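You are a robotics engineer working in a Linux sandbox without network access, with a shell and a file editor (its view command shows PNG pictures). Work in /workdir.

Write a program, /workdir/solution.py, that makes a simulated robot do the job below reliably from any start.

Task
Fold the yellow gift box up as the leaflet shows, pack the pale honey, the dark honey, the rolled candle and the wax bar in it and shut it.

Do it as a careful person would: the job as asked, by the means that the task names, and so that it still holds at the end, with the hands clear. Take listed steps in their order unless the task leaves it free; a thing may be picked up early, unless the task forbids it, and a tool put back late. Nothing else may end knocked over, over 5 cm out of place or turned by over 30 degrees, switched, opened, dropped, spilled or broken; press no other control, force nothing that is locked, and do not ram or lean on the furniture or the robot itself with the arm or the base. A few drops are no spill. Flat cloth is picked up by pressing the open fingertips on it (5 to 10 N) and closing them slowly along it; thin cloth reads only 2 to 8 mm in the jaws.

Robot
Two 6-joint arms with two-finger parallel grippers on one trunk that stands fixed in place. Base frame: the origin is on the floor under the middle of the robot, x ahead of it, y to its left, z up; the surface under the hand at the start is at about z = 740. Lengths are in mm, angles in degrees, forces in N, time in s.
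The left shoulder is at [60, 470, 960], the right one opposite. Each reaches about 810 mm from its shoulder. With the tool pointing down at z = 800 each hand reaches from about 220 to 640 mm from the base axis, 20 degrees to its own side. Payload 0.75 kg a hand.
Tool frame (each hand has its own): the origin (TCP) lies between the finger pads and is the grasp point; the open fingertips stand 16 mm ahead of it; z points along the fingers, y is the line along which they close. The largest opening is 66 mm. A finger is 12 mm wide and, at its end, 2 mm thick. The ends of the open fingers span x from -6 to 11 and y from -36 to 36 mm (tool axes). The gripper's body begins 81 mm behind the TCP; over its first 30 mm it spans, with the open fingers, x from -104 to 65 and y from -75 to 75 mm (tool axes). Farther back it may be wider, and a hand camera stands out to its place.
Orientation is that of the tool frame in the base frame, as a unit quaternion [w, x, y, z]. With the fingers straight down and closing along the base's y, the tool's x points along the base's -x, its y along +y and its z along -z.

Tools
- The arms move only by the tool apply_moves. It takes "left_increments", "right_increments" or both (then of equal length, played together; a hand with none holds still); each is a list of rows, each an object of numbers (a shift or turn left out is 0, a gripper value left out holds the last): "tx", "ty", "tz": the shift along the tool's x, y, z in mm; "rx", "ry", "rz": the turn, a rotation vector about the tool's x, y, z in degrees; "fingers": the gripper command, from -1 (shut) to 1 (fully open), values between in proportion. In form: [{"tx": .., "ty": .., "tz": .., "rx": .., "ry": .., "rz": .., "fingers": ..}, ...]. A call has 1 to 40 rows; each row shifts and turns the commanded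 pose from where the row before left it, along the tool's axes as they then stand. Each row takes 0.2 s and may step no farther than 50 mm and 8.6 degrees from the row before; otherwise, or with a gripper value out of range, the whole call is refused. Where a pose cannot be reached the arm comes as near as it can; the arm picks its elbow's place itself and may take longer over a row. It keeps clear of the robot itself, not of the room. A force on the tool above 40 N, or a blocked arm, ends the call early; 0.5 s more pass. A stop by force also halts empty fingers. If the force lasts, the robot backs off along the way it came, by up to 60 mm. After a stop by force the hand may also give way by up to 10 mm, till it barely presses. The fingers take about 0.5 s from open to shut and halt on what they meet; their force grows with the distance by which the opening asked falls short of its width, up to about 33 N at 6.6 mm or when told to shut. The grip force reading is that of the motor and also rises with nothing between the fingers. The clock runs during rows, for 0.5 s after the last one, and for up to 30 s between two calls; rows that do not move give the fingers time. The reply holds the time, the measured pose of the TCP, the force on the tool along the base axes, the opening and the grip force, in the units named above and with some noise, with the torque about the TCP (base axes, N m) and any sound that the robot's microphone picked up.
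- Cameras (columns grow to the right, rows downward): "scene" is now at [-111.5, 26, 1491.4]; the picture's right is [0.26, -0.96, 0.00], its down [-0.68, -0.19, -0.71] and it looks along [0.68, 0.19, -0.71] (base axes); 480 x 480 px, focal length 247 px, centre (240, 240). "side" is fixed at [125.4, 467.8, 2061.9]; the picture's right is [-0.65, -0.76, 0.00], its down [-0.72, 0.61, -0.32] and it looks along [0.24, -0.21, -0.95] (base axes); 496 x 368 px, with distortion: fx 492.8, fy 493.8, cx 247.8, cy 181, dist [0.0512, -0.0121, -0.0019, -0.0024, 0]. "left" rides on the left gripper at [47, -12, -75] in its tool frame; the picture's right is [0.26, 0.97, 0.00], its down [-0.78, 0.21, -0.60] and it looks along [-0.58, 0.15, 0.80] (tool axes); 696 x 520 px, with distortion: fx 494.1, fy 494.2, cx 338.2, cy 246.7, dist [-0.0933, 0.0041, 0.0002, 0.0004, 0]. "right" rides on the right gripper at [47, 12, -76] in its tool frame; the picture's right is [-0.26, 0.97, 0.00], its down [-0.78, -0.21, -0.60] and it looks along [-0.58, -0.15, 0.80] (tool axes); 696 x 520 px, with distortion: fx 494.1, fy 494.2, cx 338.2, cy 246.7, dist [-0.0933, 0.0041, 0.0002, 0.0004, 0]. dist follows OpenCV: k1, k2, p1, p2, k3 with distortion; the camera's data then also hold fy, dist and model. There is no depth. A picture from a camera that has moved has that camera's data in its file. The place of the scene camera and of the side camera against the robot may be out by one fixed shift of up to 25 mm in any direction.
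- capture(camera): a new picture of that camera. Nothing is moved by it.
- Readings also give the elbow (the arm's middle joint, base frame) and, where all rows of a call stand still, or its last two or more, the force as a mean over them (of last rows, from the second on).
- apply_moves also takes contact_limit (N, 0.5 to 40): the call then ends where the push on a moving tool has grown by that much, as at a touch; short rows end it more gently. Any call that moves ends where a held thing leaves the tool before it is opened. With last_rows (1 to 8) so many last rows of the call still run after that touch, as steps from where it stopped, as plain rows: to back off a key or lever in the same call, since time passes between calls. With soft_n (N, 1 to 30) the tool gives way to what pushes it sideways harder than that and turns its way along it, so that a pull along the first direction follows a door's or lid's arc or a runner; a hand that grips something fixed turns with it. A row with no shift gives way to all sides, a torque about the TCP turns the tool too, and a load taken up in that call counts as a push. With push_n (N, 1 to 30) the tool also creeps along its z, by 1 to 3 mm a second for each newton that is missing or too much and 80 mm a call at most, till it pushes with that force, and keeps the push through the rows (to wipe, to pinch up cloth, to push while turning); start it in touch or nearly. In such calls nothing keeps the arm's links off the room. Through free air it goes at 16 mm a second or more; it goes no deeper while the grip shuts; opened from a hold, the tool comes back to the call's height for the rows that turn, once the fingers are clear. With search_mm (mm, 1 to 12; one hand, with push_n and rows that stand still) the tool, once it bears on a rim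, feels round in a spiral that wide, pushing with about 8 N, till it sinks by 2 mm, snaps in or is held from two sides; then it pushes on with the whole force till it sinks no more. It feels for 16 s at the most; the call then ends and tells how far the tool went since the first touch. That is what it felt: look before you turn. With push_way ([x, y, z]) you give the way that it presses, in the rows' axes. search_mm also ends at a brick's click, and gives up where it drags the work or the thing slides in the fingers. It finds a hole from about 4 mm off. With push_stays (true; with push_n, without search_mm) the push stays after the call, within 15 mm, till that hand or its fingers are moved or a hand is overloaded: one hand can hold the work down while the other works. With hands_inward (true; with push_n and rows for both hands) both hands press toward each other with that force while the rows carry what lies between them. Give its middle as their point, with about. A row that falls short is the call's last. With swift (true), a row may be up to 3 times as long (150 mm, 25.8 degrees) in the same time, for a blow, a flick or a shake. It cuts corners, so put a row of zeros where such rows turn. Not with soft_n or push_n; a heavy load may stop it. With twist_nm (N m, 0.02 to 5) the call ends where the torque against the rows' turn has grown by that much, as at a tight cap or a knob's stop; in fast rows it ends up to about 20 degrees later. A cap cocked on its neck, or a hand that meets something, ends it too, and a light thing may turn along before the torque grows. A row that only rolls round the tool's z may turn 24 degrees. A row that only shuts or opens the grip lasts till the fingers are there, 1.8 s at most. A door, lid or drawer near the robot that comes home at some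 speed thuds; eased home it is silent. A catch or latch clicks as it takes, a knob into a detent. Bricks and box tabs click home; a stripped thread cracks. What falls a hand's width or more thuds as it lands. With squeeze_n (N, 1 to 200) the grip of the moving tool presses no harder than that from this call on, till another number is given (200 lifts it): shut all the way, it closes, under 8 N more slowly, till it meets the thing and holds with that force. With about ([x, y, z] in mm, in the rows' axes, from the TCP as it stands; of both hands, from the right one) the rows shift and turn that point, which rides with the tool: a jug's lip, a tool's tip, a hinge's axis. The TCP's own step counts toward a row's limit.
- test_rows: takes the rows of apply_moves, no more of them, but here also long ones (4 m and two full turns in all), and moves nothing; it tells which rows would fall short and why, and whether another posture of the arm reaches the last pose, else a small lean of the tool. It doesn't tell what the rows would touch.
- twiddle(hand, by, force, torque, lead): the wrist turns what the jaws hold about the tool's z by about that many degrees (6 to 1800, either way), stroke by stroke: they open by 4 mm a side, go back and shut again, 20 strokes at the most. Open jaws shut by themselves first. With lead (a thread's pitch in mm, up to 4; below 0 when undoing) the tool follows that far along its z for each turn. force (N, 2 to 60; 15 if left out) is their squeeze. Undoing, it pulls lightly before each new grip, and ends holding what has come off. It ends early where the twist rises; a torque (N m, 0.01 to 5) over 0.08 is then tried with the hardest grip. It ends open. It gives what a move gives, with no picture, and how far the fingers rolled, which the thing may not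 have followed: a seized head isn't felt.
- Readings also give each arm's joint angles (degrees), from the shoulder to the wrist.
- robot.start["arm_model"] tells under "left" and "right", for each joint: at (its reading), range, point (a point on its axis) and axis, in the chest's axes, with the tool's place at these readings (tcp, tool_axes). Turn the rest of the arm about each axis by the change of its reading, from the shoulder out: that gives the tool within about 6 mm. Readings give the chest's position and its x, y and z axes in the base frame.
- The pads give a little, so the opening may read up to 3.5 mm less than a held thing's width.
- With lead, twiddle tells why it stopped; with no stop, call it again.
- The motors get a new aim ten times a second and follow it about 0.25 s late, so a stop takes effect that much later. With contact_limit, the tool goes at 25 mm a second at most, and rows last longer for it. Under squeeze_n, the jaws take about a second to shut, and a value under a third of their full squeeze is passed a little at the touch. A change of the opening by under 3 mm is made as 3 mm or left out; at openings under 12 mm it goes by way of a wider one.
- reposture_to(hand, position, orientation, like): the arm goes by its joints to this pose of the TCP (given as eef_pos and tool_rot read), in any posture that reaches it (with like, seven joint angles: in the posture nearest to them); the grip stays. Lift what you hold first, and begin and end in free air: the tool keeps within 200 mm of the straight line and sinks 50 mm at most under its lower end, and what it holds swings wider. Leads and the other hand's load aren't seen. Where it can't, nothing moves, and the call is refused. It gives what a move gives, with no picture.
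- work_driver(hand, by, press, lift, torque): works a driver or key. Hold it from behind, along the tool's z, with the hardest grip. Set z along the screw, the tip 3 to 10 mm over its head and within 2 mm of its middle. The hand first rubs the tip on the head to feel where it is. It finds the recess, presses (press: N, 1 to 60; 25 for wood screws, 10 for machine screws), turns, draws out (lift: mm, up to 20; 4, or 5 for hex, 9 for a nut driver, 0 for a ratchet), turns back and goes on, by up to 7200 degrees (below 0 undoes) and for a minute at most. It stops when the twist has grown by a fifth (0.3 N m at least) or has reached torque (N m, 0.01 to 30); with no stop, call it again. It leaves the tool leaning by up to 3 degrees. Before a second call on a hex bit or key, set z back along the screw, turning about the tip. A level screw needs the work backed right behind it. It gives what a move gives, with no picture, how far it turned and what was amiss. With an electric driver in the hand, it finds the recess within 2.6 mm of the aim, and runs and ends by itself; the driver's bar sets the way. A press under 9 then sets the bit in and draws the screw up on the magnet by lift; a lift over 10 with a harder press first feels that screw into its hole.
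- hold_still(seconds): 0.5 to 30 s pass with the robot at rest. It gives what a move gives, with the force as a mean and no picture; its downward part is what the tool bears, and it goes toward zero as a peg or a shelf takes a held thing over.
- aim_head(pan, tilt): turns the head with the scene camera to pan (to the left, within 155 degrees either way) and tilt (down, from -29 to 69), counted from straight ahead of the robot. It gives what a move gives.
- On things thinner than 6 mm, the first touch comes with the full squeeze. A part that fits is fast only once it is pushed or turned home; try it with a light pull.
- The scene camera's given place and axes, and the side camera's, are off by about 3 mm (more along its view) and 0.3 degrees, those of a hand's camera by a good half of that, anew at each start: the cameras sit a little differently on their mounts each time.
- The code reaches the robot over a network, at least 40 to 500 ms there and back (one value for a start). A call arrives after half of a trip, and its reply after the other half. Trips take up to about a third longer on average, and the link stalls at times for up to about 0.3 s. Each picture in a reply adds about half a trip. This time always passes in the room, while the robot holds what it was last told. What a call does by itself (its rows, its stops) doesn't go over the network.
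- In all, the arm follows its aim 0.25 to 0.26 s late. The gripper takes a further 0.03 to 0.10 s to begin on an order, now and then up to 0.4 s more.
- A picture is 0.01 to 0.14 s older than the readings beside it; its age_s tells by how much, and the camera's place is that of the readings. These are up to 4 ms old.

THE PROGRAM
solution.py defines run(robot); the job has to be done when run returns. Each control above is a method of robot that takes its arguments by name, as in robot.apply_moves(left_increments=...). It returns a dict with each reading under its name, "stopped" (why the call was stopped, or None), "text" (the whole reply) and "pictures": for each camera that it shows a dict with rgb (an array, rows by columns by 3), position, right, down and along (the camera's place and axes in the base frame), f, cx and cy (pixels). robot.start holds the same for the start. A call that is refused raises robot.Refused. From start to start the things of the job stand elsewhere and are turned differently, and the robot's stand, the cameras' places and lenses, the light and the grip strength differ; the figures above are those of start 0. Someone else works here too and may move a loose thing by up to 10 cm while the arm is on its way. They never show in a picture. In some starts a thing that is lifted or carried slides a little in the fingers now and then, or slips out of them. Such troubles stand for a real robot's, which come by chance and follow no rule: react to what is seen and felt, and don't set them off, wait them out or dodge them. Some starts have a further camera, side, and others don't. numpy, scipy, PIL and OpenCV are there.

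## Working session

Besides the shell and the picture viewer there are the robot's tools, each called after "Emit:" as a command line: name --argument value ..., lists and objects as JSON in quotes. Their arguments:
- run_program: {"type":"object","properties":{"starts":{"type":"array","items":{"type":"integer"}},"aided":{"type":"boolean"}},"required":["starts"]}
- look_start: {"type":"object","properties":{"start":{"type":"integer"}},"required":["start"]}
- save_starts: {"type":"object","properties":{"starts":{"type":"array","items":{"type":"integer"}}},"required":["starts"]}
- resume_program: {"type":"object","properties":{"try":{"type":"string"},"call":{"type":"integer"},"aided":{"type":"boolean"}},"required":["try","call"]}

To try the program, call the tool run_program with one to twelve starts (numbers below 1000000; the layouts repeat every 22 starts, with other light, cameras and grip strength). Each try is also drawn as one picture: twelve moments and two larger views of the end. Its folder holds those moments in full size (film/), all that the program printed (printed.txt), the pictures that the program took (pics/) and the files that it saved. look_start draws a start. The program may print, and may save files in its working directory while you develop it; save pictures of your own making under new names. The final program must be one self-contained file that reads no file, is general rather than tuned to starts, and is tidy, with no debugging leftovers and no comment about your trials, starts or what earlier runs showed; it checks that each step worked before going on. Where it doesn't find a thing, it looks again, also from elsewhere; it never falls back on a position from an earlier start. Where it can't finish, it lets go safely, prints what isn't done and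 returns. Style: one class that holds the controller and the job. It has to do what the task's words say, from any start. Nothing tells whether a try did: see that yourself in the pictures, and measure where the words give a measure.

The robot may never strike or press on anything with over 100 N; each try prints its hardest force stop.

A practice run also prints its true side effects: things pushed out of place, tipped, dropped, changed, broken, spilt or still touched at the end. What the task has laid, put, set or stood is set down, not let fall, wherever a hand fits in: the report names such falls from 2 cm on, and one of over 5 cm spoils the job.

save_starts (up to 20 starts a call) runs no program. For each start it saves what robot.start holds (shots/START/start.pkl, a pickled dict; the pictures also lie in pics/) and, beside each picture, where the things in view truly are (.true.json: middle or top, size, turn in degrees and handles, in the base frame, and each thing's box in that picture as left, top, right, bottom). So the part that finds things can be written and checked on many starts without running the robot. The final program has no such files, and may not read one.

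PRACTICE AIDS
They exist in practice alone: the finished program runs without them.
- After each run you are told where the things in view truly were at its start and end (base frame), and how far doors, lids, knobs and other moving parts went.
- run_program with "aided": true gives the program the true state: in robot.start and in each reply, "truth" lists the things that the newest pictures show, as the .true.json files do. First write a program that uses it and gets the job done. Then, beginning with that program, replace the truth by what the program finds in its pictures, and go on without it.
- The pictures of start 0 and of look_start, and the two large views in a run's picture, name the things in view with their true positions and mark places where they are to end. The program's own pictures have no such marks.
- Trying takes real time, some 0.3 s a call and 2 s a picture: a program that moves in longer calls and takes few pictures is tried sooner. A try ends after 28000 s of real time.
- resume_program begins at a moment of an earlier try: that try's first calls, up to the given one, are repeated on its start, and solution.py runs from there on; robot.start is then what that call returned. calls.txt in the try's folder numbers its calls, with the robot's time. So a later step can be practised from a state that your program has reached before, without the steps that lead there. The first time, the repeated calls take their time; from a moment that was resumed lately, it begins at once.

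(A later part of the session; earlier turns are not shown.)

```bash
cd /workdir && cat src/6_job.py
```

```text
    # ------------------------------------------------------------ moving the box

    def merits(self, stage, places):
        """How much leeway and room (up to 30) a stage has with the box at each of these places."""
        if len(places) > 200:
            return np.concatenate([self.merits(stage, half) for half in np.array_split(places, 2)])
        table = self.room.table
        merits = np.minimum(-(places[:, :2] @ table[:, :2].T + table[:, 2]).max(1) - 35, 30)
        for hand, group in stage.groups:
            poses = on_table(places[merits > -10])[:, None]
            spare = np.max([leeway(getattr(self, hand), poses @ path, bend)[0] for path in group for bend in (1, -1)], 0)
            merits[merits > -10] = np.minimum(merits[merits > -10], 2 * spare)
        room = clearance(self.room, apply(on_table(places[merits > -10]), stage.room)).min(1)
        merits[merits > -10] = np.minimum(merits[merits > -10], room * 30 / stage.enough)
        return merits

    def better_place(self, name, grips):
        """A clearly better place for a stage, to which one of the grips can take the box; else its present place."""
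        needs = STAGES[name]
        transport = stage([[[grip] for grip in grips]], [box_corners(self.expected)], enough=8)

        def best(places, count):
            merits = self.merits(needs, places) - .02 * norm((places - self.place) * (1, 1, 3))
            order = np.argsort(-merits)[:200]
            ways = np.linspace(self.place, places[order], 5)[1:].reshape(-1, 3)
            merits = merits[order] + np.minimum(self.merits(transport, ways).reshape(4, -1).min(0) - 8, 0)
            return places[order[np.argsort(-merits)[:count]]], merits.max()

        coarse, _ = best(lattice(range(260, 560, 20), range(160, 640, 20), range(-70, 71, 10)), 5)
        fine, merit = best((coarse[:, None] + lattice(range(-15, 16, 5), range(-15, 16, 5), range(-6, 7, 2))).reshape(-1, 3), 1)
        return fine[0] if merit > 1.25 * self.merits(needs, self.place[None])[0] else self.place

    def way_to(self, place):
        return invert(self.box) @ on_table(np.linspace(self.place, place, 7))

    def steer(self):
        """Slides the flat blank, under two fingertips, to where its back wall can be raised."""
        for _ in range(4):
            self.look()
            grips = [steering_grip(), steering_grip() @ FLIP]
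            place = self.better_place("back wall", grips)
            if (place == self.place).all():
                return
            paths = [self.way_to(place) @ grip for grip in grips]
            path = paths[self.choose(*paths)[0]]
            self.approach([shift(z=6) @ path[0], *path], 57)
            self.go(path[0], step=2)
            self.press(18)
            self.go(path[1:], step=8, angle=2, push=-18 * Z)
            self.go([shift(z=6) @ path[-1], shift(z=40) @ path[-1]], step=10)
            self.state.update(zip(STATE, place))

    def off_front_wall(self, grip, length):
        """The way straight back from a grip on the front wall, and round the tuck flap if that is folded."""
        if self.state["tuck"] < 20:
            return [grip @ shift(z=-length)]
        return [grip @ shift(z=-48), shift(-30) @ grip @ shift(z=-75)]

    def take_front_wall(self, path):
        """Shuts the fingers on the front wall, which may lean out, and draws it upright to the path's beginning."""
        leaning = shift(.5 * min(self.state["front"] - 86, 0)) @ path[0]
        self.approach([leaning, *path], 40, self.off_front_wall(leaning, 20)[::-1])
        self.go([blend(leaning, path[0], part) for part in (.3, .6, 1, 1)], (40, 10, 0), squeeze_n=200)
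        self.pinch()
        self.state["front"] = 85

    def carry(self, name):
        """Takes the box by its front wall to a good place for a stage."""
        for _ in range(3):
            grips = [carrying_grip(), carrying_grip() @ FLIP]
            place = self.better_place(name, grips)
            if (place == self.place).all():
                return
            paths = [self.way_to(place) @ grip for grip in grips]
            path = paths[self.choose(*paths)[0]]
            self.take_front_wall(path)
            self.go([*shift(z=1) @ path, path[-1]], step=12, angle=3)
            self.state.update(zip(STATE, place))
            self.grip(30)
            self.go(self.off_front_wall(path[0], 40))
            self.look()

    # ------------------------------------------------------------ folding

    def require(self, crease, least):
        self.look()
        if self.state[crease] < least:
            raise RuntimeError(f"the crease {crease} stands at {self.state[crease]:.0f} degrees only")

    def pry_ear(self, end):
        """One fingertip pins the flat wall; the other bites the edge of its left ear and bends it up from the table."""
        span = 8.5 + 52.7 * cos(self.state[EAR[end], 1])
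        self.approach([prying_pose(end, 8, -2, 66)] + [prying_pose(end, 2, lean, 61) for lean in range(0, 47, 5)], 66)
        self.changes = {(EAR[end], 1): 26}
        self.go(prying_pose(end, CARD, -2, 66), step=2)
        self.press(23)
        self.go([prying_pose(end, 2.5, -2, width) for width in np.interp(range(1, 7), (0, 3), (66, span))], 46,
                push=(0, -2, -23), squeeze_n=6.5)
        self.go([prying_pose(end, 2.5, lean, span - lean ** 2 / 400) for lean in np.r_[0, np.linspace(2, 47, 13)]],
                push=(0, -3, -26))
        self.go([prying_pose(end, 3, 46, span - 5)] * 2)
        self.go([prying_pose(end, *key) for key in ((4, 45, 60), (7, 42, 66), (10, 36, 66), (14, 30, 66))], (56, 66, 66),
                angle=7, late=True, squeeze_n=200)
        self.go([prying_pose(end, 30, 15, 66), prying_pose(end, 60, 0, 66)])
        self.require((EAR[end], 1), 19)

    def raise_wall(self, end):
        """Swings a wall far past upright by its left ear, so that it stays upright; the back wall also moves the box on."""
        wall, ear = WALL[end], (EAR[end], 1)
        if self.state[wall] > 77:
            return
        if self.state[wall] < 20 and self.state[ear] < 19:
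            self.pry_ear(end)
        rising = wall_path(end, self.state[wall] * (self.state[wall] > 6), 120)
        self.changes = {wall: 89, ear: 4}
        place = self.better_place("front wall", rising[-1:]) if end > 0 else self.place
        way = self.way_to(place)
        path = [*rising, *(shift(z=3) @ way[1:-1] @ rising[-1] if (place != self.place).any() else []),
                *way[-1] @ wall_path(end, 120, 168)]
        self.approach([shift(z=-1) @ path[0], *path], 56, [shift(0, 22, -1) @ path[0], shift(0, 11, -1) @ path[0]])
        self.go([path[0]] * 5, (56, 0), squeeze_n=200)
        self.pinch()
        self.go(path, step=15, angle=3)
        self.state.update(zip(STATE, place))
        self.wait(4)
        self.go([shift(z=-1) @ wall_pose(end, 120, -10), wall_pose(end, 92, 0)], angle=3)
        self.grip(30)
        self.go(wall_pose(end, 92, 0) @ shift(z=-60))
        self.require(wall, 77)

    def sweep_ear(self, end, side, keys, offset):
        """Pushes an ear in through rows of `ear_pose` and lets it come back.

        The pinning finger must not slide, so each piece of the path begins where the hand has really got to.
        """
        release = np.array([(*keys[-1, :3], width) for width in np.linspace(66, 8, 9)])
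        self.go(shift(*offset) @ [shift(z=4), SAME] @ ear_pose(end, side, *keys[0]), step=3)
        self.press(13)
        extra = 0
        for piece, force in [(keys[first:first + 5], 13) for first in range(0, len(keys) - 1, 4)] + [(release, 9)]:
            if piece is release:
                self.wait(3)
            poses = np.array([ear_pose(end, side, *key) for key in piece[1:]])
            self.go(shift(*offset) @ poses, piece[:, 3], angle=3, push=-(force + extra) * Z, squeeze_n=20)
            offset, extra = (self.reached() - poses[-1])[:3, 3], np.clip(extra + .4 * (force - self.load), -8, 8)
            self.arm.q = posture_for(self.arm, self.box @ shift(*offset) @ poses[-1], self.arm.q)
        self.go(shift(z=5) @ self.aimed())

    def fold_ear(self, end, side):
        """The back wall gives way more, so its ears get a second push from nearer by."""
        ear = EAR[end], side
        if self.state[ear] > 65:
            return
        keys = ear_stages(end, 8)
        path = [ear_pose(end, side, *key) for key in keys]
        self.approach([shift(z=6) @ path[0], *path], 66, [path[0] @ shift(z=-40)])
        self.changes = {WALL[end]: 78, ear: 86}
        self.sweep_ear(end, side, keys, np.zeros(3))
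        if end > 0:
            self.sweep_ear(end, side, between([(10, 25, 86, 8), (10, 25, 87, 36), (8, 25, 76, 66)], 4), (6, -12 * side, 0))
        self.require(ear, 65)

    def rock(self, side):
        """Rolls the box over a side wall, which stays behind on the table, so that this wall stands up half way."""
        if self.state["outer", side] > 33:
            return
        grip = rocking_grip(side, 88)
        path = [rocked(side, roll) @ rocking_grip(side, 90) for roll in np.linspace(0, 92, 13)]
        self.take_front_wall([grip, *path])
        self.changes = {("outer", side): 44}
        self.go(path, angle=4)
        self.wait(2)
        self.go(path[::-1], angle=6)
        self.go([grip] * 3, 30)
        self.go(grip @ shift(z=-60))
        self.require(("outer", side), 33)

    def seat_back(self):
        """Sets the back wall upright by its left ear, which brings the back ears down on the base."""
        grip = back_ear_grip(1, self.state["back"], self.state["back ear", 1])
        path = [grip, back_ear_grip(1, 92, 90), shift(z=-1) @ back_ear_grip(1, 93, 90)]
        self.approach(path, 34)
        self.pinch()
        self.changes = {"back": 84, ("outer", 1): 37}
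        self.go(path[1:], step=5, angle=3)
        self.go(back_ear_grip(1, 89, 88))
        self.grip(30)
        self.go(self.aimed() @ shift(z=-60))
        self.require("back", 78)

    def stroke(self, side, *keys):
        """Moves through key rows of `side_pose`, and comes to rest at each."""
        for start, stop in zip(keys, keys[1:]):
            rows = np.linspace(start, stop, max(7, abs(stop[3] - start[3]) // 5))
            self.go([side_pose(side, *row) for row in rows[1:]], abs(rows[:, 3]), angle=6, late=True)
            if (self.reached() - self.aimed())[2, 3] > 9:
                raise RuntimeError("the inner wall is caught on the ears")

    def curl(self, side):
        """The fingers walk over the inner wall, holding it down in turn, until they straddle it and can bend it in."""
        self.stroke(side, (48, 74, -43, 24), (47, 69, -20, 26), (46, 68, 15, 26), (45, 68, 15, 0), (44, 68, -28, 0),
                    (41, 68, -28, -64), (40, 67, 12, -64), (36, 65, 10, -45), (30, 54, 4, -43), (28, 44, 0, -39))
        self.state.update(zip(STATE, apply(self.box, -28 * side * Y)[:2]))

    def seat_tabs(self, side):
        """Pinches the inner wall to the outer one and draws it down by leaning the hand inward."""
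        self.stroke(side, (56, 44, 0, -39), (68, 33, 0, -27), (66, 18, 0, -29), (74, 18, 2, -22), (80, 20, 6, -15),
                    (85, 21, 6, -9), (88, 21, 0, -4), (90, 20, 0, 0))
        for lean in 11, 16, 21, 25:
            self.go(side_pose(side, 90 - .3 * lean, 18, -lean), angle=2)
            if self.clicked:
                break
        way_out = [(70, 90, 0, -40)] if self.clicked else [(45, 50, 0, -62), (45, 62, -28, -62), (70, 110, -28, -62)]
        self.stroke(side, (90 - .3 * lean, 18, -lean, 0), (70, 24, 0, -40), *way_out)

    def lock_side(self, side):
        """Raises a side wall, rolls its inner half over the ears and pushes it home until its tabs click."""
        creases = [(name, side) for name in ("outer", "top", "inner")]
        if creases[0] in self.locked:
            return
        angles = [self.state[crease] for crease in creases]
        path = side_path(side, *angles)
        rest = [side_pose(side, 60, 60, lean) for lean in range(-60, 25, 10)] + [side_pose(side, 90, 20, 0)]
        self.approach(path + rest, 32, [path[0] @ shift(z=-25)])
        self.pinch()
        self.changes = dict.fromkeys(creases, UPRIGHT)
        short = difference(self.reached(), path[0])[0][2]
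        self.go(side_path(side, *angles, 46.5 + short)[1:], angle=4)
        self.go([side_pose(side, *key) for key in ((53, 90, -59, 3), (52, 87, -57, 6), (51, 83, -53, 14), (49, 79, -48, 20),
                                                   (48, 74, -43, 24))], (0, 0, 0, 14, 20, 24))
        self.curl(side)
        self.clicked = False
        self.seat_tabs(side)
        if not self.clicked:
            raise RuntimeError("the tabs of the side wall didn't click")
        self.locked.update(creases + [(ear, side) for ear in EAR.values()])
        self.state.update(dict.fromkeys(self.locked, UPRIGHT))
        self.changes = {}
        self.look()

    def square_side(self, side):
        """Presses the top of a locked side wall flat."""
        pose = side_pose(side, 86.5, 66, 0)
        self.approach([shift(z=10) @ pose], 0)
        self.go(pose, step=2)
        self.bear_down(19)
        self.go([shift(z=6) @ pose, shift(z=34) @ pose])

    # ------------------------------------------------------------ packing

    def gaps(self, name, points):
        """How far each set of points of the base frame keeps from everything but the named thing and the board."""
        others = {other: place for other, place in self.room.goods.items() if other != name}
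        room = SimpleNamespace(leaflet=self.room.leaflet, board=None, goods=others)
        return np.minimum(clearance(room, points), gap_to_tray(apply(invert(self.box), points))).min(-1)

    def grip_merits(self, arm, name, poses):
        """How much leeway and room (up to 25) an arm has when it takes a thing in each of these poses of the base frame."""
        spare = leeway(arm, np.stack([poses, shift(z=80) @ poses, poses @ HOVER], -3), 1)[0]
        return np.minimum(np.minimum(spare, 2 * self.gaps(name, apply(poses, HAND_CORNERS))), 25) + .02 * spare

    def grips_on(self, arm, name, lying):
        """The left hand holds a standing thing as it goes into the box. A lying one is held so that it can be stood up."""
        if lying:
            return np.array([goods_grip(name, 0 * X, 0, 52), goods_grip(name, 0 * X, 0, 42) @ FLIP])
        leans = [GOODS[name].lean] if arm is self.left else range(10, 41, 10)
        step = 10 if name != "wax bar" else 180 if arm is self.left else 90
        return np.array([goods_grip(name, 0 * X, heading, lean) for heading, lean in lattice(range(0, 360, step), leans)])

    def best_grip(self, arm, name):
        """A grip and its merit. A lying thing that can't be stood up from there is gripped from above, to be turned round."""
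        place = self.room.goods[name]
        grips = self.grips_on(arm, name, place[4])
        merits = self.grip_merits(arm, name, resting(name, place) @ grips)
        if place[4] and merits.max() < 4:
            grips = np.vstack(either_way([goods_grip(name, 0 * X, *way) for way in lattice((0, -15, 15), (90, 65, 115))]))
            merits = self.grip_merits(arm, name, resting(name, place) @ grips)
            merits = np.minimum(merits, 2 + merits / 13)
        return merits.max(), grips[merits.argmax()]

    def take(self, name, upright=False):
        """Looks where a thing is now, grips it, and gives the hand's pose on it."""
        goods = self.room.goods
        for again in range(4):
            before = goods[name]
            self.look_at_goods(list(goods), [name], before)
            merit, grip = self.best_grip(self.arm, name)
            if merit < 2 or upright and goods[name][4]:
                raise RuntimeError(f"the {self.arm.name} hand can't get at the {name}")
            pose = invert(self.box) @ resting(name, goods[name]) @ grip
            self.travel(self.choose([pose @ HOVER, pose], bends=[1])[1], 66)
            if (again and norm((goods[name] - before)[:2]) < 4) or still_there(self.snapshot(), name, goods[name]):
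                break
        else:
            raise RuntimeError(f"the {name} doesn't stay in its place")
        self.go([pose @ shift(z=-10), pose])
        self.settle()
        self.grip(0, squeeze=15)
        if self.width < GOODS[name].width - 7:
            raise RuntimeError(f"the fingers missed the {name}")
        self.arm.took = name, self.box @ pose
        return grip

    def convey(self, goal):
        """Carries a thing to a pose, low over the table but well clear of all that stands on its way."""
        arm = self.arm
        name = arm.took[0]
        way = np.array([tip_at(arm, q) for q in np.linspace(arm.q, self.choose([goal], bends=[1])[1], 25)])
        heights = np.arange(28, 90, 4) + TABLE_Z + GOODS[name].grip[2]
        for pose in way:
            points = np.vstack([apply(pose, HAND_CORNERS[8:]), pose[:3, 3] + drum(24, [-GOODS[name].grip[2]])])
            gaps = self.gaps(name, points + np.multiply.outer(heights - pose[2, 3], Z)[:, None])
            pose[2, 3] = heights[np.argmax(np.minimum(gaps, 32) - .1 * heights)]
        self.go([*invert(self.box) @ way, goal], step=30, angle=7)

    def set_down(self, pose):
        self.go(shift(z=6) @ pose)
        self.settle()
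        self.go(pose, step=3)
        if self.width < 15:
            raise RuntimeError("a thing has slipped out of the fingers")
        self.grip(self.width + 8)
        self.arm.took = None
        self.go(shift(z=75) @ pose)

    def put(self, pose):
        """Stands what the hand holds outside the box; the pose is the hand's, in the base frame."""
        self.convey(shift(z=20) @ invert(self.box) @ pose)
        self.set_down(invert(self.box) @ pose)

    def present(self, name):
        """Sets a thing on a free spot of the table, upright if it can, and turned so that the left hand can take it."""
        self.park()
        with self.using(max((self.right, self.left), key=lambda arm: self.best_grip(arm, name)[0])):
            grip = self.take(name)
            lying = abs(grip[2, 2]) < .5
            spots, table = lattice(range(280, 560, 20), range(-140, 240, 20), [TABLE_Z]), self.room.table
            spots = spots[(clearance(self.room, spots) > 42) & (norm(spots[:, :2] - self.place[:2]) > 230)]
            if not len(spots):
                raise RuntimeError("there is no free spot between the hands")
            places = np.array([(x, y, yaw, 0, lying) for x, y, _ in spots for yaw in range(0, 360, 20)])
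            poses = np.array([resting(name, place) for place in places])
            inside = -(places[:, :2] @ table[:, :2].T + table[:, 2]).max(1)
            merits = [self.grip_merits(self.arm, name, poses @ grip), (inside - 30) / 3,
                      self.grip_merits(self.left, name, poses[:, None] @ self.grips_on(self.left, name, lying)).max(1)]
            best = np.min(merits, 0).argmax()
            self.put(poses[best] @ grip)
            self.room.goods[name] = places[best]
            self.park()

    def note_slip(self, name):
        """A thing that left the fingers right over its place is in the box; any other is to be sought under the hand."""
        self.room.goods[name][:2] = (self.box @ self.reached())[:2, 3]
        if norm(self.reached()[:2, 3] - GOODS[name].slot) < 20:
            print(f"The {name} has slipped out of the fingers into its place.")
            del self.room.goods[name]

    def pack(self, name):
        if name not in self.room.goods:
            return
        path = packing_path(name)
        self.choose(path, bends=[1])
        for _ in range(3):
            if self.room.goods[name][4] or self.best_grip(self.left, name)[0] < 8:
                self.present(name)
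        self.take(name, upright=True)
        self.convey(path[0])
        self.go(path[1:-1])
        self.set_down(path[-1])
        del self.room.goods[name]
        self.look()

    # ------------------------------------------------------------ the lid

    def hold_box(self):
        """The right hand bears on the right wall, so that the box doesn't tip while the lid's wings are folded."""
        if self.holding is not None:
            return
        with self.using(self.right):
            pose = holding_pose(HOLDING[self.choose(*([holding_pose(heading)] for heading in HOLDING))[0]])
            self.holding = self.box @ holding_path(pose)
            self.approach([shift(z=8) @ pose], 0, holding_path(pose))
            self.go(pose, step=2)
            self.bear_down(14)
            if self.reached()[2, 3] < pose[2, 3] - 8:
                raise RuntimeError("the right hand has missed the box's corner")
        self.look()

    def free_box(self):
        if self.holding is None:
            return
        with self.using(self.right):
            path, self.holding = invert(self.box) @ self.holding, None
            self.go([self.reached(), shift(z=10) @ self.reached(), *shift(z=5) @ path[::-1]])
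            self.park()

    def fold_wing(self, side):
        """Folds a wing nearly flat on the lid; the hand's body bends the tuck flap back a little."""
        wing = "wing", side
        if self.state[wing] > 86:
            return
        self.hold_box()
        path = [wing_pose(side, angle, self.state["lid"]) for angle in np.linspace(self.state[wing], 164, 33)]
        self.approach(path, 30)
        self.pinch()
        self.changes = {wing: 95}
        self.go(path[1:])
        self.state["tuck"] = -15
        self.wait(3)
        self.go([path[-1]] * 4, (0, 30))
        self.go(path[-1] @ shift(z=-45), step=8)
        self.require(wing, 86)

    def fold_tuck(self):
        if self.state["tuck"] > 45:
            return
        lid, angles = self.state["lid"], np.linspace(self.state["tuck"], 105, 21)
        paths = sum((either_way([tuck_pose(angle, slant, lid) for angle in angles]) for slant in (0, 25, -25)), [])
        path = np.array(paths[self.choose(*paths)[0]])
        self.approach(path, 50)
        self.pinch()
        self.changes = {"tuck": 56}
        self.go(path)
        self.wait(3)
        self.go(path[angles > 56][::-1])
        self.grip(20)
        self.go(self.aimed() @ shift(z=-40))
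        self.require("tuck", 45)

    def shut_lid(self):
        """The lid stays down only with its tuck flap behind the front wall; otherwise it springs back half way."""
        if self.state["lid"] > 75:
            return
        poses, widths = closing_path(self.state["lid"], self.state["tuck"], 7)
        path = either_way(poses)[self.choose(*either_way(poses))[0]]
        self.approach(path, widths[0])
        self.changes = {"lid": 86, "tuck": 92}
        for first in range(0, len(path) - 1, 7):
            self.go(path[first + 1:first + 8], widths[first:first + 8], late=True)
        self.state.update(zip(STATE, apply(self.box, 12 * X)[:2]))
        self.require("lid", 75)

    def press_lid(self):
        self.approach([hand_pose((-45, 0, 90))], 0)
        self.changes = {"lid": 90}
        self.go(hand_pose((-45, 0, 65)), step=3)
        self.go(hand_pose((-45, 0, 90)))
        self.require("lid", 87)

    # ------------------------------------------------------------ the whole job

    def let_go(self):
        """Puts back what a hand carries, frees both hands from the box and lifts them clear."""
        for arm in self.left, self.right:
            with self.using(arm):
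                if arm.took and self.width > 15:
                    self.put(arm.took[1])
                elif arm.took:
                    self.note_slip(arm.took[0])
                elif arm is self.right and self.holding is not None:
                    self.free_box()
                elif self.reached()[2, 3] < self.headroom:
                    self.grip(66 if len(self.room.goods) == len(GOODS) else max(30, self.width))
                    self.go(shift(z=10) @ self.reached() @ shift(z=-30))
                arm.took = None
                self.park()

    def insist(self, stage_name, step, *arguments):
        """Does a step; after trouble it lets go, looks at the box again, sets it right and tries anew."""
        for attempt in range(ATTEMPTS):
            try:
                if attempt and step != self.survey:
                    self.let_go()
                    self.look()
                    if stage_name and self.state["lid"] < 15:
                        self.carry(stage_name)
                return step(*arguments)
            except RuntimeError:
                if attempt == ATTEMPTS - 1:
                    raise

    def plan(self):
        """The parts of the job: what each is about, the stage for which the box is first carried to a place, and the steps."""
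        return [
            ("finding the things", None, [(self.survey,)]),
            ("the front and back walls", None, [(self.steer,), (self.raise_wall, 1), (self.raise_wall, -1)]),
            ("the ears", "ears", [(self.fold_ear, end, side) for end in (-1, 1) for side in (-1, 1)]),
            ("the outer side walls", "rocking", [(self.rock, -1), (self.rock, 1)]),
            ("the inner side walls", "sides", [(self.seat_back,), (self.lock_side, 1), (self.lock_side, -1),
                                               (self.square_side, -1), (self.square_side, 1), (self.look,)]),
            ("packing", "packing", [(self.pack, name) for name in GOODS]),
            ("the lid's wings", "wings", [(self.fold_wing, -1), (self.fold_wing, 1), (self.free_box,), (self.look,)]),
            ("shutting the lid", "lid", [(self.fold_tuck,), (self.shut_lid,), (self.press_lid,)])]

    def run(self):
        plan = self.plan()
        try:
            while plan:
                _, stage_name, steps = plan[0]
                if stage_name:
                    self.insist(None, self.carry, stage_name)
                for step in steps:
                    self.insist(stage_name, *step)
                del plan[0]
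        except RuntimeError as trouble:
            print(f"Stopped, because {trouble}. Not done: {', '.join(part for part, _, _ in plan)}.")
            with suppress(RuntimeError):
                self.let_go()


def run(robot):
    GiftBoxJob(robot).run()
```

```bash
cd /workdir && cat src/5_motion.py src/4_room.py
```

```text
ATTEMPTS = 5


class GiftBoxJob:
    """Controls the arms and does the job. Poses and pushes are given in the box frame; trouble raises RuntimeError."""

    def __init__(self, robot):
        self.robot, self.reply = robot, robot.start
        self.left, self.right = self.make_arm("left", -1), self.make_arm("right", 1)
        self.arm = self.left
        self.state = dict.fromkeys(STATE, 0.)
        self.changes, self.locked = {}, set()
        self.room = SimpleNamespace(leaflet=None, table=None, board=None, goods={})
        self.clicked, self.holding = False, None

    # ------------------------------------------------------------ moving an arm

    def make_arm(self, name, sign):
        model = self.reply["arm_model"][name]
        tcp = self.read_tcp(name)
        arm = SimpleNamespace(
            name=name, sign=sign, limits=np.array(model["range"])[MOVING_JOINTS],
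            shoulder=np.add(self.reply["chest position"], model["point"][1]), errors=np.zeros(len(ERROR_SPREAD)),
            mount=invert(tcp) @ camera_pose(self.reply["pictures"][name]), command=tcp, in_step=False, fingers=1.,
            bias=np.zeros(6), heading=np.zeros(6), took=None)
        arm.q = self.read_joints(arm)
        return arm

    def read_tcp(self, name):
        return frame(Rotation.from_quat(np.roll(self.reply[name + "_tool_rot"], -1)).as_matrix(), self.reply[name + "_eef_pos"])

    def read_joints(self, arm):
        return nearest_joints(arm, self.read_tcp(arm.name), np.array(self.reply[arm.name + "_joint angles"])[MOVING_JOINTS])

    @contextmanager
    def using(self, arm):
        self.arm, before = arm, self.arm
        try:
            yield
        finally:
            self.arm = before

    @property
    def place(self):
        return np.array([self.state[key] for key in STATE[:3]])

    @property
    def box(self):
        return on_table(self.place)

    @property
    def expected(self):
        return {**self.state, **self.changes}

    @property
    def headroom(self):
        """The height above which the hand is clear of the box and the goods."""
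        return max(90, box_corners(self.expected)[:, 2].max() + 22, box_corners(self.state)[:, 2].max() + 22)

    @property
    def width(self):
        return self.reply[self.arm.name + "_gripper_width"]

    @property
    def load(self):
        return self.reply[self.arm.name + "_force"][2]

    def reached(self):
        return invert(self.box) @ tip_at(self.arm, self.read_joints(self.arm))

    def aimed(self):
        return invert(self.box) @ tip_at(self.arm, self.arm.q)

    def call(self, control, **arguments):
        """Runs a control with the present arm. Any stop is trouble, unless card has only slid between the fingers."""
        arm = self.arm
        try:
            self.reply = getattr(self.robot, control)(**arguments)
        except self.robot.Refused as refusal:
            raise RuntimeError(f"{control} was refused: {refusal}") from refusal
        self.clicked |= "click" in self.reply["text"]
        if self.reply["stopped"] or "out of reach" in self.reply["text"]:
            arm.q, arm.command, arm.in_step = self.read_joints(arm), self.read_tcp(arm.name), False
            arm.bias = SAG * weight_torques(arm, arm.q)
            reason = self.reply["stopped"] or "a pose was out of reach"
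            if "held thing" not in reason or self.width < 1 or arm.took:
                raise RuntimeError(reason)

    def lead(self, q, push=None):
        """How far the joints have to be commanded beyond q to overcome weight and friction, and to push."""
        arm = self.arm
        torques = weight_torques(arm, q)
        extra = (FRICTION + LOAD_FRICTION * abs(torques)) * arm.heading + arm.bias
        if push is not None:
            levers = self.levers(q)
            give = levers * .0573 / STIFFNESS[:, None]
            extra = extra + give @ (self.box[:3, :3] @ push - np.linalg.solve(levers.T @ give, levers.T @ extra))
        return extra - SAG * torques

    def levers(self, q):
        """How far the fingertips move for a degree of each joint."""
        tcp, points, axes = chain(self.arm, q)
        return np.radians(np.cross(axes, (tcp @ TIP)[:3, 3] - points))

    def play(self, postures, width=None, push=None, late=False, **options):
        """One row for each posture. Widths are spread over the rows; `late` holds the quick fingers back by a row."""
        arm = self.arm
        fingers = np.full(len(postures), arm.fingers)
        if width is not None:
            widths = np.interp(np.linspace(0, 1, len(postures) + 1)[1:], np.linspace(0, 1, np.size(width)), np.ravel(width))
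            fingers = np.clip(widths / 33 - 1, -1, 1)
        if late:
            postures, fingers = [*postures, postures[-1]], np.r_[arm.fingers, fingers]
        rows, origins = [], []
        previous = self.read_joints(arm) if push is None else arm.q
        for number, (q, opening) in enumerate(zip(postures, fingers)):
            arm.heading = np.clip(arm.heading + (q - previous) / (.06 if push is None else .4), -1, 1)
            start, goal = arm.command, chain(arm, q + self.lead(q, push))[0]
            offset, rotation = difference(start, goal)
            for part in np.linspace(0, 1, int(max(norm(offset) / 49, norm(rotation) / 8.5)) + 2)[1:]:
                command = blend(start, goal, part)
                values = np.hstack([*difference(arm.command, command), opening]).tolist()
                rows.append(dict(zip(("tx", "ty", "tz", "rx", "ry", "rz", "fingers"), values)))
                origins.append(number)
                arm.command = command
            arm.q, arm.fingers, previous = q, opening, q
        for first in range(0, len(rows), 40):
            self.call("apply_moves", **{arm.name + "_increments": rows[first:first + 40]}, **options)
            if self.reply["stopped"]:
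                row = re.search(r"row (\d+)", self.reply["stopped"])
                rest = origins[:first + (int(row[1]) if row else 40)][-1]
                return self.play(postures[rest:], 33 * (1 + np.r_[0, fingers[rest:]]), push, **options)

    def postures(self, poses, step=25, angle=5.5, q=None):
        """Postures along straight lines through the poses."""
        q = self.arm.q if q is None else q
        start, found = tip_at(self.arm, q), []
        for goal in self.box @ np.reshape(poses, (-1, 4, 4)):
            offset, rotation = difference(start, goal)
            count = max(1, int(np.ceil(max(norm(offset) / step, norm(rotation) / angle) - 1e-3)))
            for part in np.linspace(0, 1, count + 1)[1:]:
                target = posture_for(self.arm, blend(start, goal, part), q)
                found.extend(np.linspace(q, target, int(abs(target - q).max() / (1.6 * angle)) + 2)[1:])
                q = target
            start = goal
        return found

    def go(self, poses, width=None, step=25, angle=5.5, **options):
        self.play(self.postures(poses, step, angle), width, **options)

    def settle(self):
        """Takes out what friction has left between the hand and its aim, in free air."""
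        arm = self.arm
        for _ in range(2):
            if norm((self.reached() - self.aimed())[:3, 3]) > 1.2:
                miss = arm.q - self.read_joints(arm)
                arm.bias = arm.bias + .8 * miss * (miss * arm.heading > 0)
                self.play([arm.q])
        arm.bias = arm.bias / 2

    def press(self, force):
        self.arm.heading[1:3] = np.clip(-force * .0573 * self.levers(self.arm.q)[1:3, 2], -1, 1)
        self.play([self.arm.q] * 2, push=-force * Z)

    def bear_down(self, least):
        """Presses harder and harder until the readings show this force."""
        for force in range(least + 2, least + 27, 6):
            self.press(force)
            if self.load > least:
                break

    def grip(self, width, squeeze=200):
        self.arm.fingers = float(np.clip(width / 33 - 1, -1, 1))
        self.call("apply_moves", **{self.arm.name + "_increments": [{"fingers": self.arm.fingers}]}, squeeze_n=squeeze)

    def pinch(self):
        self.grip(0)
        if not 1 < self.width < 5:
            raise RuntimeError(f"the fingers hold {self.width} mm instead of the card")

    def wait(self, seconds):
        self.call("hold_still", seconds=seconds)

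    def reposture(self, q):
        """Goes by the joints; this alone can bend the wrist the other way, and it brings the command back in step."""
        arm = self.arm
        target = q - SAG * weight_torques(arm, q)
        tcp = chain(arm, target)[0]
        self.call("reposture_to", hand=arm.name, position=tcp[:3, 3].tolist(), like=np.insert(target, 2, 0).tolist(),
                  orientation=np.roll(Rotation.from_matrix(tcp[:3, :3]).as_quat(), 1).tolist())
        arm.q, arm.command, arm.in_step, arm.bias, arm.heading = q, tcp, True, np.zeros(6), np.zeros(6)

    def column(self, q, height):
        """Postures up from q until all of the hand is above a height, as straight as the arm's reach and joints allow."""
        arm, found = self.arm, [q]
        pose = tip_at(arm, q)
        rise = max(0, TABLE_Z + height - apply(pose, HAND_CORNERS)[:, 2].min())
        for z in np.linspace(0, rise, int(np.ceil(rise / 36)) + 1)[1:]:
            wrist = chain(arm, found[0])[1][4] + z * Z - arm.shoulder
            q = posture_for(arm, shift(*z * Z - unit(wrist) * max(0, norm(wrist) - 599)) @ pose, q)
            found.append(np.clip(q, arm.limits[:, 0] + 6, arm.limits[:, 1] - 6))
        return found

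    def arc(self, start, goal):
        """Postures evenly between two, as few as the rows allow."""
        poses = [chain(self.arm, q)[0] for q in np.linspace(start, goal, 9)]
        size = max(max(norm(offset) / 42, norm(rotation) / 7.5) for offset, rotation in map(difference, poses, poses[1:]))
        return list(np.linspace(start, goal, int(max(8 * size, abs(goal - start).max() / 12)) + 2)[1:])

    def travel(self, q, width=None):
        """Up, over the box and down to a posture."""
        arm = self.arm
        line = np.linspace(tip_at(arm, arm.q)[:2, 3], tip_at(arm, q)[:2, 3], 9)
        height = self.headroom if norm(line - self.place[:2]).min() < 260 else 90
        by_joints = q[4] * arm.q[4] < 0 or not arm.in_step
        for extra in range(45 * by_joints, 106, 15):
            up, down = self.column(arm.q, height + extra), self.column(q, height + extra)[::-1]
            over = self.arc(up[-1], down[0])
            if min(apply(tip_at(arm, p), HAND_CORNERS)[:, 2].min() for p in over) > TABLE_Z + height - 8:
                break
        held = 33 * (arm.fingers + 1)
        width = held if width is None else width
        if by_joints:
            self.play(up)
            self.reposture(down[0])
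            up = over = []
        if len(down) > 1:
            down.insert(-1, .3 * down[-2] + .7 * down[-1])
        self.play(up[1:] + over + down, [held] * max(len(up), 1) + [width] * len(over + down))

    def choose(self, *paths, bends=(1, -1)):
        """The number of the path that leaves the joints most leeway, and the posture in which to begin it."""
        options = [(*leeway(self.arm, self.box @ np.array(path), bend), number)
                   for number, path in enumerate(paths) for bend in bends]
        spare, q, number = max(options, key=lambda option: option[0] - .02 * abs(option[1][3]))
        if spare < 1:
            raise RuntimeError("the arm can't reach the work")
        return number, q

    def approach(self, path, width, lead_in=()):
        """Travels to a path's beginning, by way of some poses before it."""
        self.travel(self.choose([*lead_in, *path])[1], width)
        if len(lead_in):
            self.go([*lead_in[1:], path[0]])
        self.settle()

    def park(self):
        arm = self.arm
        spot = arm.shoulder * (1, 1, 0) + (300, 40, TABLE_Z + 300)
        self.travel(posture_for(arm, hand_pose(spot), RESTING), 66)

    # ------------------------------------------------------------ looking

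    def capture(self, camera):
        self.reply = {**self.reply, **self.robot.capture(camera=camera)}
        return self.reply["pictures"][camera]

    def snapshot(self):
        return make_view(self.capture(self.arm.name), self.arm, self.read_joints(self.arm))

    def photograph(self, target, distance, swivel=0, tilt=0, lean=0):
        """A hand camera's view of a point of the base frame, from the side of the shoulder swivelled by an angle."""
        arm = self.arm
        bearing = turn(Z, atan2(*(target - arm.shoulder)[1::-1]))
        camera = invert(TIP) @ arm.mount
        height = self.headroom if norm(target[:2] - self.place[:2]) < 200 else 90
        for more, back in lattice((0, -10, 10, -20, 20, 30, 40), range(0, 200, 20)):
            pose = bearing @ turn(X, tilt) @ turn(Y, -lean - more) @ turn(Z, swivel + 15 * arm.sign) @ hand_pose(0 * X)
            pose[:3, 3] = target - apply(pose @ camera, unit((0, -.2, 1)) * (distance + back))
            (spare, q), corners = leeway(arm, pose[None], 1), apply(pose, HAND_CORNERS)
            if spare > 5 and corners[:, 2].min() > TABLE_Z + height and clearance(self.room, corners).min() > 25:
                self.travel(q, 66)
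                return self.snapshot()
        raise RuntimeError("the arm can't bring its camera to the work")

    def calibrate(self, shots):
        """Learns how far the arm's readings are off, from views of the flat blank in different postures."""
        arm = self.arm
        views, spread = [], LOOSE if arm is self.left else {}
        for x, y, *viewpoint in shots:
            view = self.photograph(apply(self.box, (x, y, 0)), *viewpoint)
            rough = overlay([view], self.state)
            refine([view], rough, rough, LOOSE, (24, 14, 8, 5, 3, 3), jitter=20)
            count, share = support([view])
            if count > 80 and share > .8:
                view.jitter = np.zeros(6)
                mount_camera(view)
                views.append(view)
                for tolerance in (60, 20, 6, 2, 1, 1):
                    self.state = adjust(views, self.state, self.state, spread, tolerance, .5, calibrate=True)
        if len(views) < .6 * len(shots):
            raise RuntimeError(f"the {arm.name} hand's camera doesn't see the flat box")

    def search(self, find, enough, what):
        """Looks round with the head until a thing is found; gives its place and the view."""
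        for pan, tilt in (15, 45), (-12, 52), (35, 52), (10, 66), (10, 30):
            self.call("aim_head", pan=pan, tilt=tilt)
            view = make_view(self.capture("scene"))
            place, score = find(view)
            if score > enough:
                return place, view
        raise RuntimeError(f"{what} isn't seen")

    def survey(self):
        """Finds the blank, the leaflet, the table and the board, and calibrates both arms."""
        room = self.room
        for arm in self.right, self.left:
            with self.using(arm):
                self.park()
        blank, view = self.search(find_blank, .6, "the flat box")
        self.state.update(zip(STATE, blank))
        room.table = find_table(view, blank[:2])
        room.leaflet = self.search(find_leaflet, .4, "the leaflet")[0]
        room.board = self.search(find_board, .1, "the board with the goods")[0]
        self.calibrate([(60, 0, 430), (20, 0, 300, 75), (0, 30, 240, 40, -30), (130, 0, 250, 0, 0, -15), (0, -30, 240, -40, 30),
                        (20, 0, 300, -75), (40, 0, 260, -140, 0, 20)])
        head_error = (self.place - blank) * (1, 1, 0)
        room.leaflet, room.board = room.leaflet + head_error, room.board + head_error
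        room.table[:, 2] -= room.table[:, :2] @ head_error[:2]
        self.park()
        with self.using(self.right):
            self.calibrate([(30, -60, 420), (0, -120, 300, 45, -15), (60, -120, 300, -45, 15)])
            self.look_at_goods(list(GOODS), list(GOODS), room.board)
            self.park()

    def look(self):
        """Finds the box again and measures its creases, from more sides if those that were worked on don't show well."""
        middles = [apply(folded(crease, self.expected), PANELS[crease].corners).mean(0) for crease in self.changes]
        target = apply(self.box, np.mean(middles or [0 * X], 0) * (.3, .8, .5) - 12 * X)
        views = []
        for viewpoint in (410,), (400, 35, -20), (400, -35, 20), (540,):
            views.append(self.photograph(target, *viewpoint))
            state, lead = fit_box(views, self.state, self.changes, self.locked)
            count, share = support(views)
            if count > 50 and share > .45 and lead > 3:
                self.state, self.changes = state, {}
                return
        raise RuntimeError("the box isn't seen as it should be")

    def look_at_goods(self, names, wanted, near):
        """Finds the named things round a place, from two sides, and from farther off if a wanted one isn't there."""
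        for distance, swivel in (250 + 35 * len(wanted), 45), (450, 25), (450, 70):
            views = [self.photograph(np.r_[near[:2], TABLE_Z + 30], distance, way * swivel) for way in (1, -1)]
            found = find_goods(views, names, near)
            if len(found) == len(GOODS):
                self.room.board = board_under(found, self.room.board)
            if len(wanted) == 1 and wanted[0] not in [*found, "wax bar"]:
                found.update(find_lying(views, wanted[0], near, found.values()))
            self.room.goods.update(found)
            if set(wanted) <= set(found):
                return
        raise RuntimeError("not seen: " + ", ".join(set(wanted) - set(found)))

# ---------------------------------------------------------------- seeing the room

BOARD, BOARD_SPOTS = 8, lattice((-40, 40), (-50, 50), [0])
LEAFLET_LEAN, LEAFLET_WIDTH, LEAFLET_DEPTH, LEAFLET_HEIGHT = 36, 420, 193, 265
MAP_X, MAP_Y = np.arange(0, 1000, 5), np.arange(-700, 900, 5)
MAP = lattice(MAP_X, MAP_Y, [TABLE_Z]).reshape(len(MAP_X), len(MAP_Y), 3)


def find_pattern(image, outlines):
    """The place on the map at which flat shapes cover an image's high values best, and how well they do."""
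    image, best = np.pad(image, 62), (None, -np.inf)
    for yaw in range(-180, 180, 3):
        shape = np.zeros((125, 125), np.float32)
        for outline in outlines:
            cv2.fillConvexPoly(shape, (apply(turn(Z, yaw), outline)[:, 1::-1] / 5 + 62).round().astype(np.int32), 1)
        agreement = cv2.matchTemplate(image, 2 * shape - cv2.dilate(shape, np.ones((7, 7))), cv2.TM_CCORR) / shape.sum()
        i, j = np.unravel_index(agreement.argmax(), agreement.shape)
        best = max(best, (np.array([MAP_X[i], MAP_Y[j], yaw], float), agreement[i, j]), key=lambda option: option[1])
    return best


def find_blank(view):
    return find_pattern(sample(view.card, project(view, MAP)), [panel.corners for panel in PANELS.values()])


def free_spots(tint):
    """How much each place of a map looks like a small tinted thing that stands free."""
    return cv2.blur(tint, (5, 5)) - cv2.medianBlur((255 * tint).astype(np.uint8), 17) / np.float32(255) * 1.5


def yellow_spots(view):
    return free_spots(sample(view.gold, project(view, MAP + 35 * Z)))


def find_board(view):
    """The place of the board, told by the four things on it, and how clearly the three faintest of them show."""
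    spots = yellow_spots(view)
    places = lattice(MAP_X[::2], MAP_Y[::2], range(0, 180, 10))
    cells = ((apply(on_table(part), BOARD_SPOTS)[..., 1::-1] - (MAP_Y[0], MAP_X[0])) / 5 for part in np.array_split(places, 20))
    scores = np.concatenate([np.sort(sample(spots, part))[:, :3].mean(1) for part in cells])
    return places[scores.argmax()], scores.max()


def resting(name, place):
    """The pose of a thing at a place: x, y, yaw, the height of what it rests on, and whether it lies on its side."""
    tipped = shift(z=GOODS[name].width / 2) @ turn(Y, 90) @ shift(z=-GOODS[name].grip[2])
    return shift(z=place[3]) @ on_table(place[:3]) @ (tipped if place[4] else SAME)


def outline_match(views, name, place, bands):
    """What share of a thing's outline shows, tested at these distances in pixels to either side.

    It is the outline of the yellow part of a standing thing, and that of the whole of a lying one.
    """
    solid = GOODS[name].solid
    solid = apply(resting(name, place), np.vstack([solid, solid * (1, 1, 0)]) if place[4] else solid)
    total = shown = 0
    for view in views:
        image = view.colour if place[4] else view.gold
        hull = cv2.convexHull(project(view, solid).astype(np.float32))[:, 0]
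        hull = np.vstack([hull, hull[:1]])
        run = np.r_[0, np.cumsum(norm(np.diff(hull, axis=0)))]
        points = np.stack([np.interp(np.linspace(0, run[-1], 60, endpoint=False), run, values) for values in hull.T], 1)
        normals = unit((np.roll(points, -1, 0) - np.roll(points, 1, 0)) @ [[0, -1], [1, 0]])
        inside, outside = (sample(image, points + way * normals * np.reshape(bands, (-1, 1, 1))) for way in (-1, 1))
        seen = sample(view.open, points)
        total, shown = total + (np.tanh(5 * (inside - outside)) * seen).mean(), shown + seen.mean()
    return total / max(shown, .9)


def lid_shows(views, name, place):
    """How yellow the upper side of a lying thing is at its top end."""
    points = apply(resting(name, place), drum(GOODS[name].width / 2, [GOODS[name].solid[:, 2].max() - 4]))
    return np.mean([sample(view.tint, project(view, points[points[:, 2] > points[:, 2].mean() + 8])) for view in views])


def match_good(views, name, spot, lying):
    """The place near a spot at which a thing matches best, on the board or on the table, and how well."""
    matches = []
    for yaw, height in lattice(range(0, 360, 45) if lying else (0, 60, 120) if name == "wax bar" else [0], (0, BOARD)):
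        place = np.r_[spot[:2] - 10 * lying * np.array([cos(yaw), sin(yaw)]), yaw, height, lying]
        for bands, step in ((3, 7, 12), 6), ((1.5, 3), 1):
            place, score = climb(lambda at: outline_match(views, name, at, bands), place, (step, step, 2 * step, 0, 0), 3)
        matches.append((place, score + (lying and lid_shows(views, name, place))))
    place, _ = max(matches, key=lambda match: match[1])
    solid = apply(resting(name, place), GOODS[name].solid)
    clear = [view for view in views if sample(view.open, project(view, solid)).mean() > .8]
    scores = [climb(lambda at: outline_match([view], name, at, (1.5, 3)) - .02 * norm(at - place), place, (1, 1, 0, 0, 0), 2)[1]
              for view in clear]
    return place, np.mean(scores or [0])


def still_there(view, name, place):
    """Whether a close view shows a thing within a few millimetres of its place."""
    nearby = place + lattice((-4, 0, 4), (-4, 0, 4), [0], (-2, 2), [0])
    return max(outline_match([view], name, spot, (4, 8, 14)) for spot in nearby) > (.35 if place[4] else .45)


def paleness(views, place):
    """Above 0 if the side of a jar is bright and yellowish, below 0 if it is dark and reddish."""
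    points = apply(resting("pale honey", place), drum(18, (14, 18, 22, 26)))
    values = [[0]]
    for view in views:
        pixels = project(view, points[unit(points[:, :2] - place[:2]) @ unit(view.camera[:2, 3] - place[:2]) > .5])
        red, green, _ = sample(view.rgb, pixels)[sample(view.open, pixels) > .9].T
        values.append(green / (red + 5) + green / 255 - 1.07)
    return np.median(np.concatenate(values))


def peaks_near(spots, least, middle):
    return MAP[(spots > least) & (spots == cv2.dilate(spots, np.ones((11, 11)))) & (norm(MAP[..., :2] - middle[:2]) < 220)]


def find_lying(views, name, middle, others):
    """The place, under its name, at which the views show a round thing on its side, apart from the other things."""
    colours = [sample(view.colour * view.open, project(view, MAP + 25 * Z)).clip(0, 1) for view in views]
    peaks = peaks_near(np.mean([free_spots(colour) for colour in colours], 0), .2, middle)
    matches = [match_good(views, name, peak, True) for peak in peaks if all(norm(peak[:2] - at[:2]) > 30 for at in others)]
    matches = [(place, score) for place, score in matches if score > .6 and lid_shows(views, name, place) > .25]
    return {name: max(matches, key=lambda match: match[1])[0]} if matches else {}


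def find_goods(views, names, middle):
    """The places of those of the named things that the views show standing round a point."""
    peaks = peaks_near(np.max([yellow_spots(view) for view in views], 0), .1, middle)
    matches = [[match_good(views, name, peak, False) for peak in peaks] for name in names]
    merits = [[max(score, .53) + paleness(views, place) * {"pale honey": .1, "dark honey": -.1}.get(name, 0) * (score > .53)
               for place, score in row] for name, row in zip(names, matches)]
    pairs = zip(*linear_sum_assignment(np.array(merits), maximize=True))
    return {names[row]: matches[row][column][0] for row, column in pairs if matches[row][column][1] > .53}


def board_under(goods, guess):
    """The place of the board that puts most of the goods on their spots."""
    def nearness(place):
        spots = apply(on_table(place), BOARD_SPOTS)[:, :2]
        return -sum(np.log(25 + norm(spots - good[:2]).min() ** 2) for good in goods.values())

    return max((climb(nearness, guess + (0, 0, yaw), (8, 8, 8), 4) for yaw in range(0, 180, 30)), key=lambda peak: peak[1])[0]


def leaflet_likeness(views, places, pitch):
    """How well a leaflet, white with three rows of three yellow drawings, fits the views with its foot at each place."""
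    across, up = lattice(np.arange(-200, 201, pitch), np.arange(5, 280, pitch)).T
    aside, above = abs(wrap(across * 360 / 135)) * 135 / 360, abs(wrap((up - 49) * 360 / 92)) * 92 / 360
    drawn = np.where(up < 95, (aside / 53) ** 3 + (above / 34) ** 3 < 1, .6 * (np.hypot(aside / 31, above / 36) < 1))
    points = apply(on_table(places), np.c_[up * sin(LEAFLET_LEAN), across, up * cos(LEAFLET_LEAN)])
    total = shown = 0
    for view in views:
        tint, seen = (sample(image, project(view, points)) for image in (view.tint, view.open))
        count = seen.sum(-1, keepdims=True) + 1e-6
        a, b = (seen * (values - (values * seen).sum(-1, keepdims=True) / count) for values in (tint, drawn))
        total = total + count[..., 0] * (a * b).sum(-1) / np.sqrt((a * a + 1e-3 * seen).sum(-1) * (b * b).sum(-1) + 1e-6)
        shown = shown + count[..., 0]
    return total / (shown + .15 * len(drawn))


def find_leaflet(view):
    places = lattice(np.arange(400, 950, 20), np.arange(-300, 700, 20), np.arange(-45, 46, 15))
    scores = np.concatenate([leaflet_likeness([view], part, 20) for part in np.array_split(places, 20)])
    peaks = [climb(lambda place: leaflet_likeness([view], place, 10), places[index], (8, 8, 4), 3)
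             for index in np.argsort(-scores)[:12]]
    return max(peaks, key=lambda peak: peak[1])


def find_table(view, inside):
    """The outline of the part of the table that the view shows round a point on it, as rows (nx, ny, offset)."""
    rgb, card = (sample(image, project(view, MAP)) for image in (view.rgb, view.card))
    grey = (rgb.min(2) > .72 * rgb.max(2)) & (rgb.max(2) > 95)
    top = cv2.morphologyEx((grey | (card > 0)).astype(np.uint8), cv2.MORPH_CLOSE, np.ones((3, 3)))
    top = cv2.morphologyEx(top * (MAP[..., 0] > 230), cv2.MORPH_OPEN, np.ones((7, 7)))
    labels = cv2.connectedComponents(top)[1]
    label = np.bincount(labels[(norm(MAP[..., :2] - inside) < 150) & (top > 0)]).argmax()
    return ConvexHull(MAP[labels == label][:, :2]).equations


def gap_to_tray(points):
    """How far points of the box frame keep from the folded box and its upright lid."""
    blocks = ((0, 0, 0), (60, 96, 66)), ((80, 0, 0), (26, 138, 232))
    return np.min([(abs(points - middle) - half).max(-1) for middle, half in blocks], 0)


def clearance(room, points):
    """How far each point keeps from the leaflet, the goods, their board, the robot's deck and the left arm's foot."""
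    height = points[..., 2] - TABLE_Z
    deck = np.maximum(points[..., 0] - 185, np.maximum(height - 93, 40 - height))
    foot = np.maximum(norm(points[..., :2] - (60, 470)) - 90, 40 - height)
    behind, across, _ = np.moveaxis(apply(invert(on_table(room.leaflet)), points), -1, 0)
    leaflet = np.max([height * sin(LEAFLET_LEAN) - behind * cos(LEAFLET_LEAN), -behind, behind - LEAFLET_DEPTH,
                      abs(across) - LEAFLET_WIDTH / 2, height - LEAFLET_HEIGHT], 0)
    gaps = [deck, foot, leaflet] + [np.maximum(norm(points[..., :2] - place[:2]) - 22, 2 * (height - place[3] - 39))
                                    for place in room.goods.values()]
    if room.board is not None:
        beside = (abs(apply(invert(on_table(room.board)), points)[..., :2]) - (80, 100)).max(-1)
        gaps.append(np.maximum(beside, 5 * (height - BOARD)))
    return np.min(gaps, 0)
```

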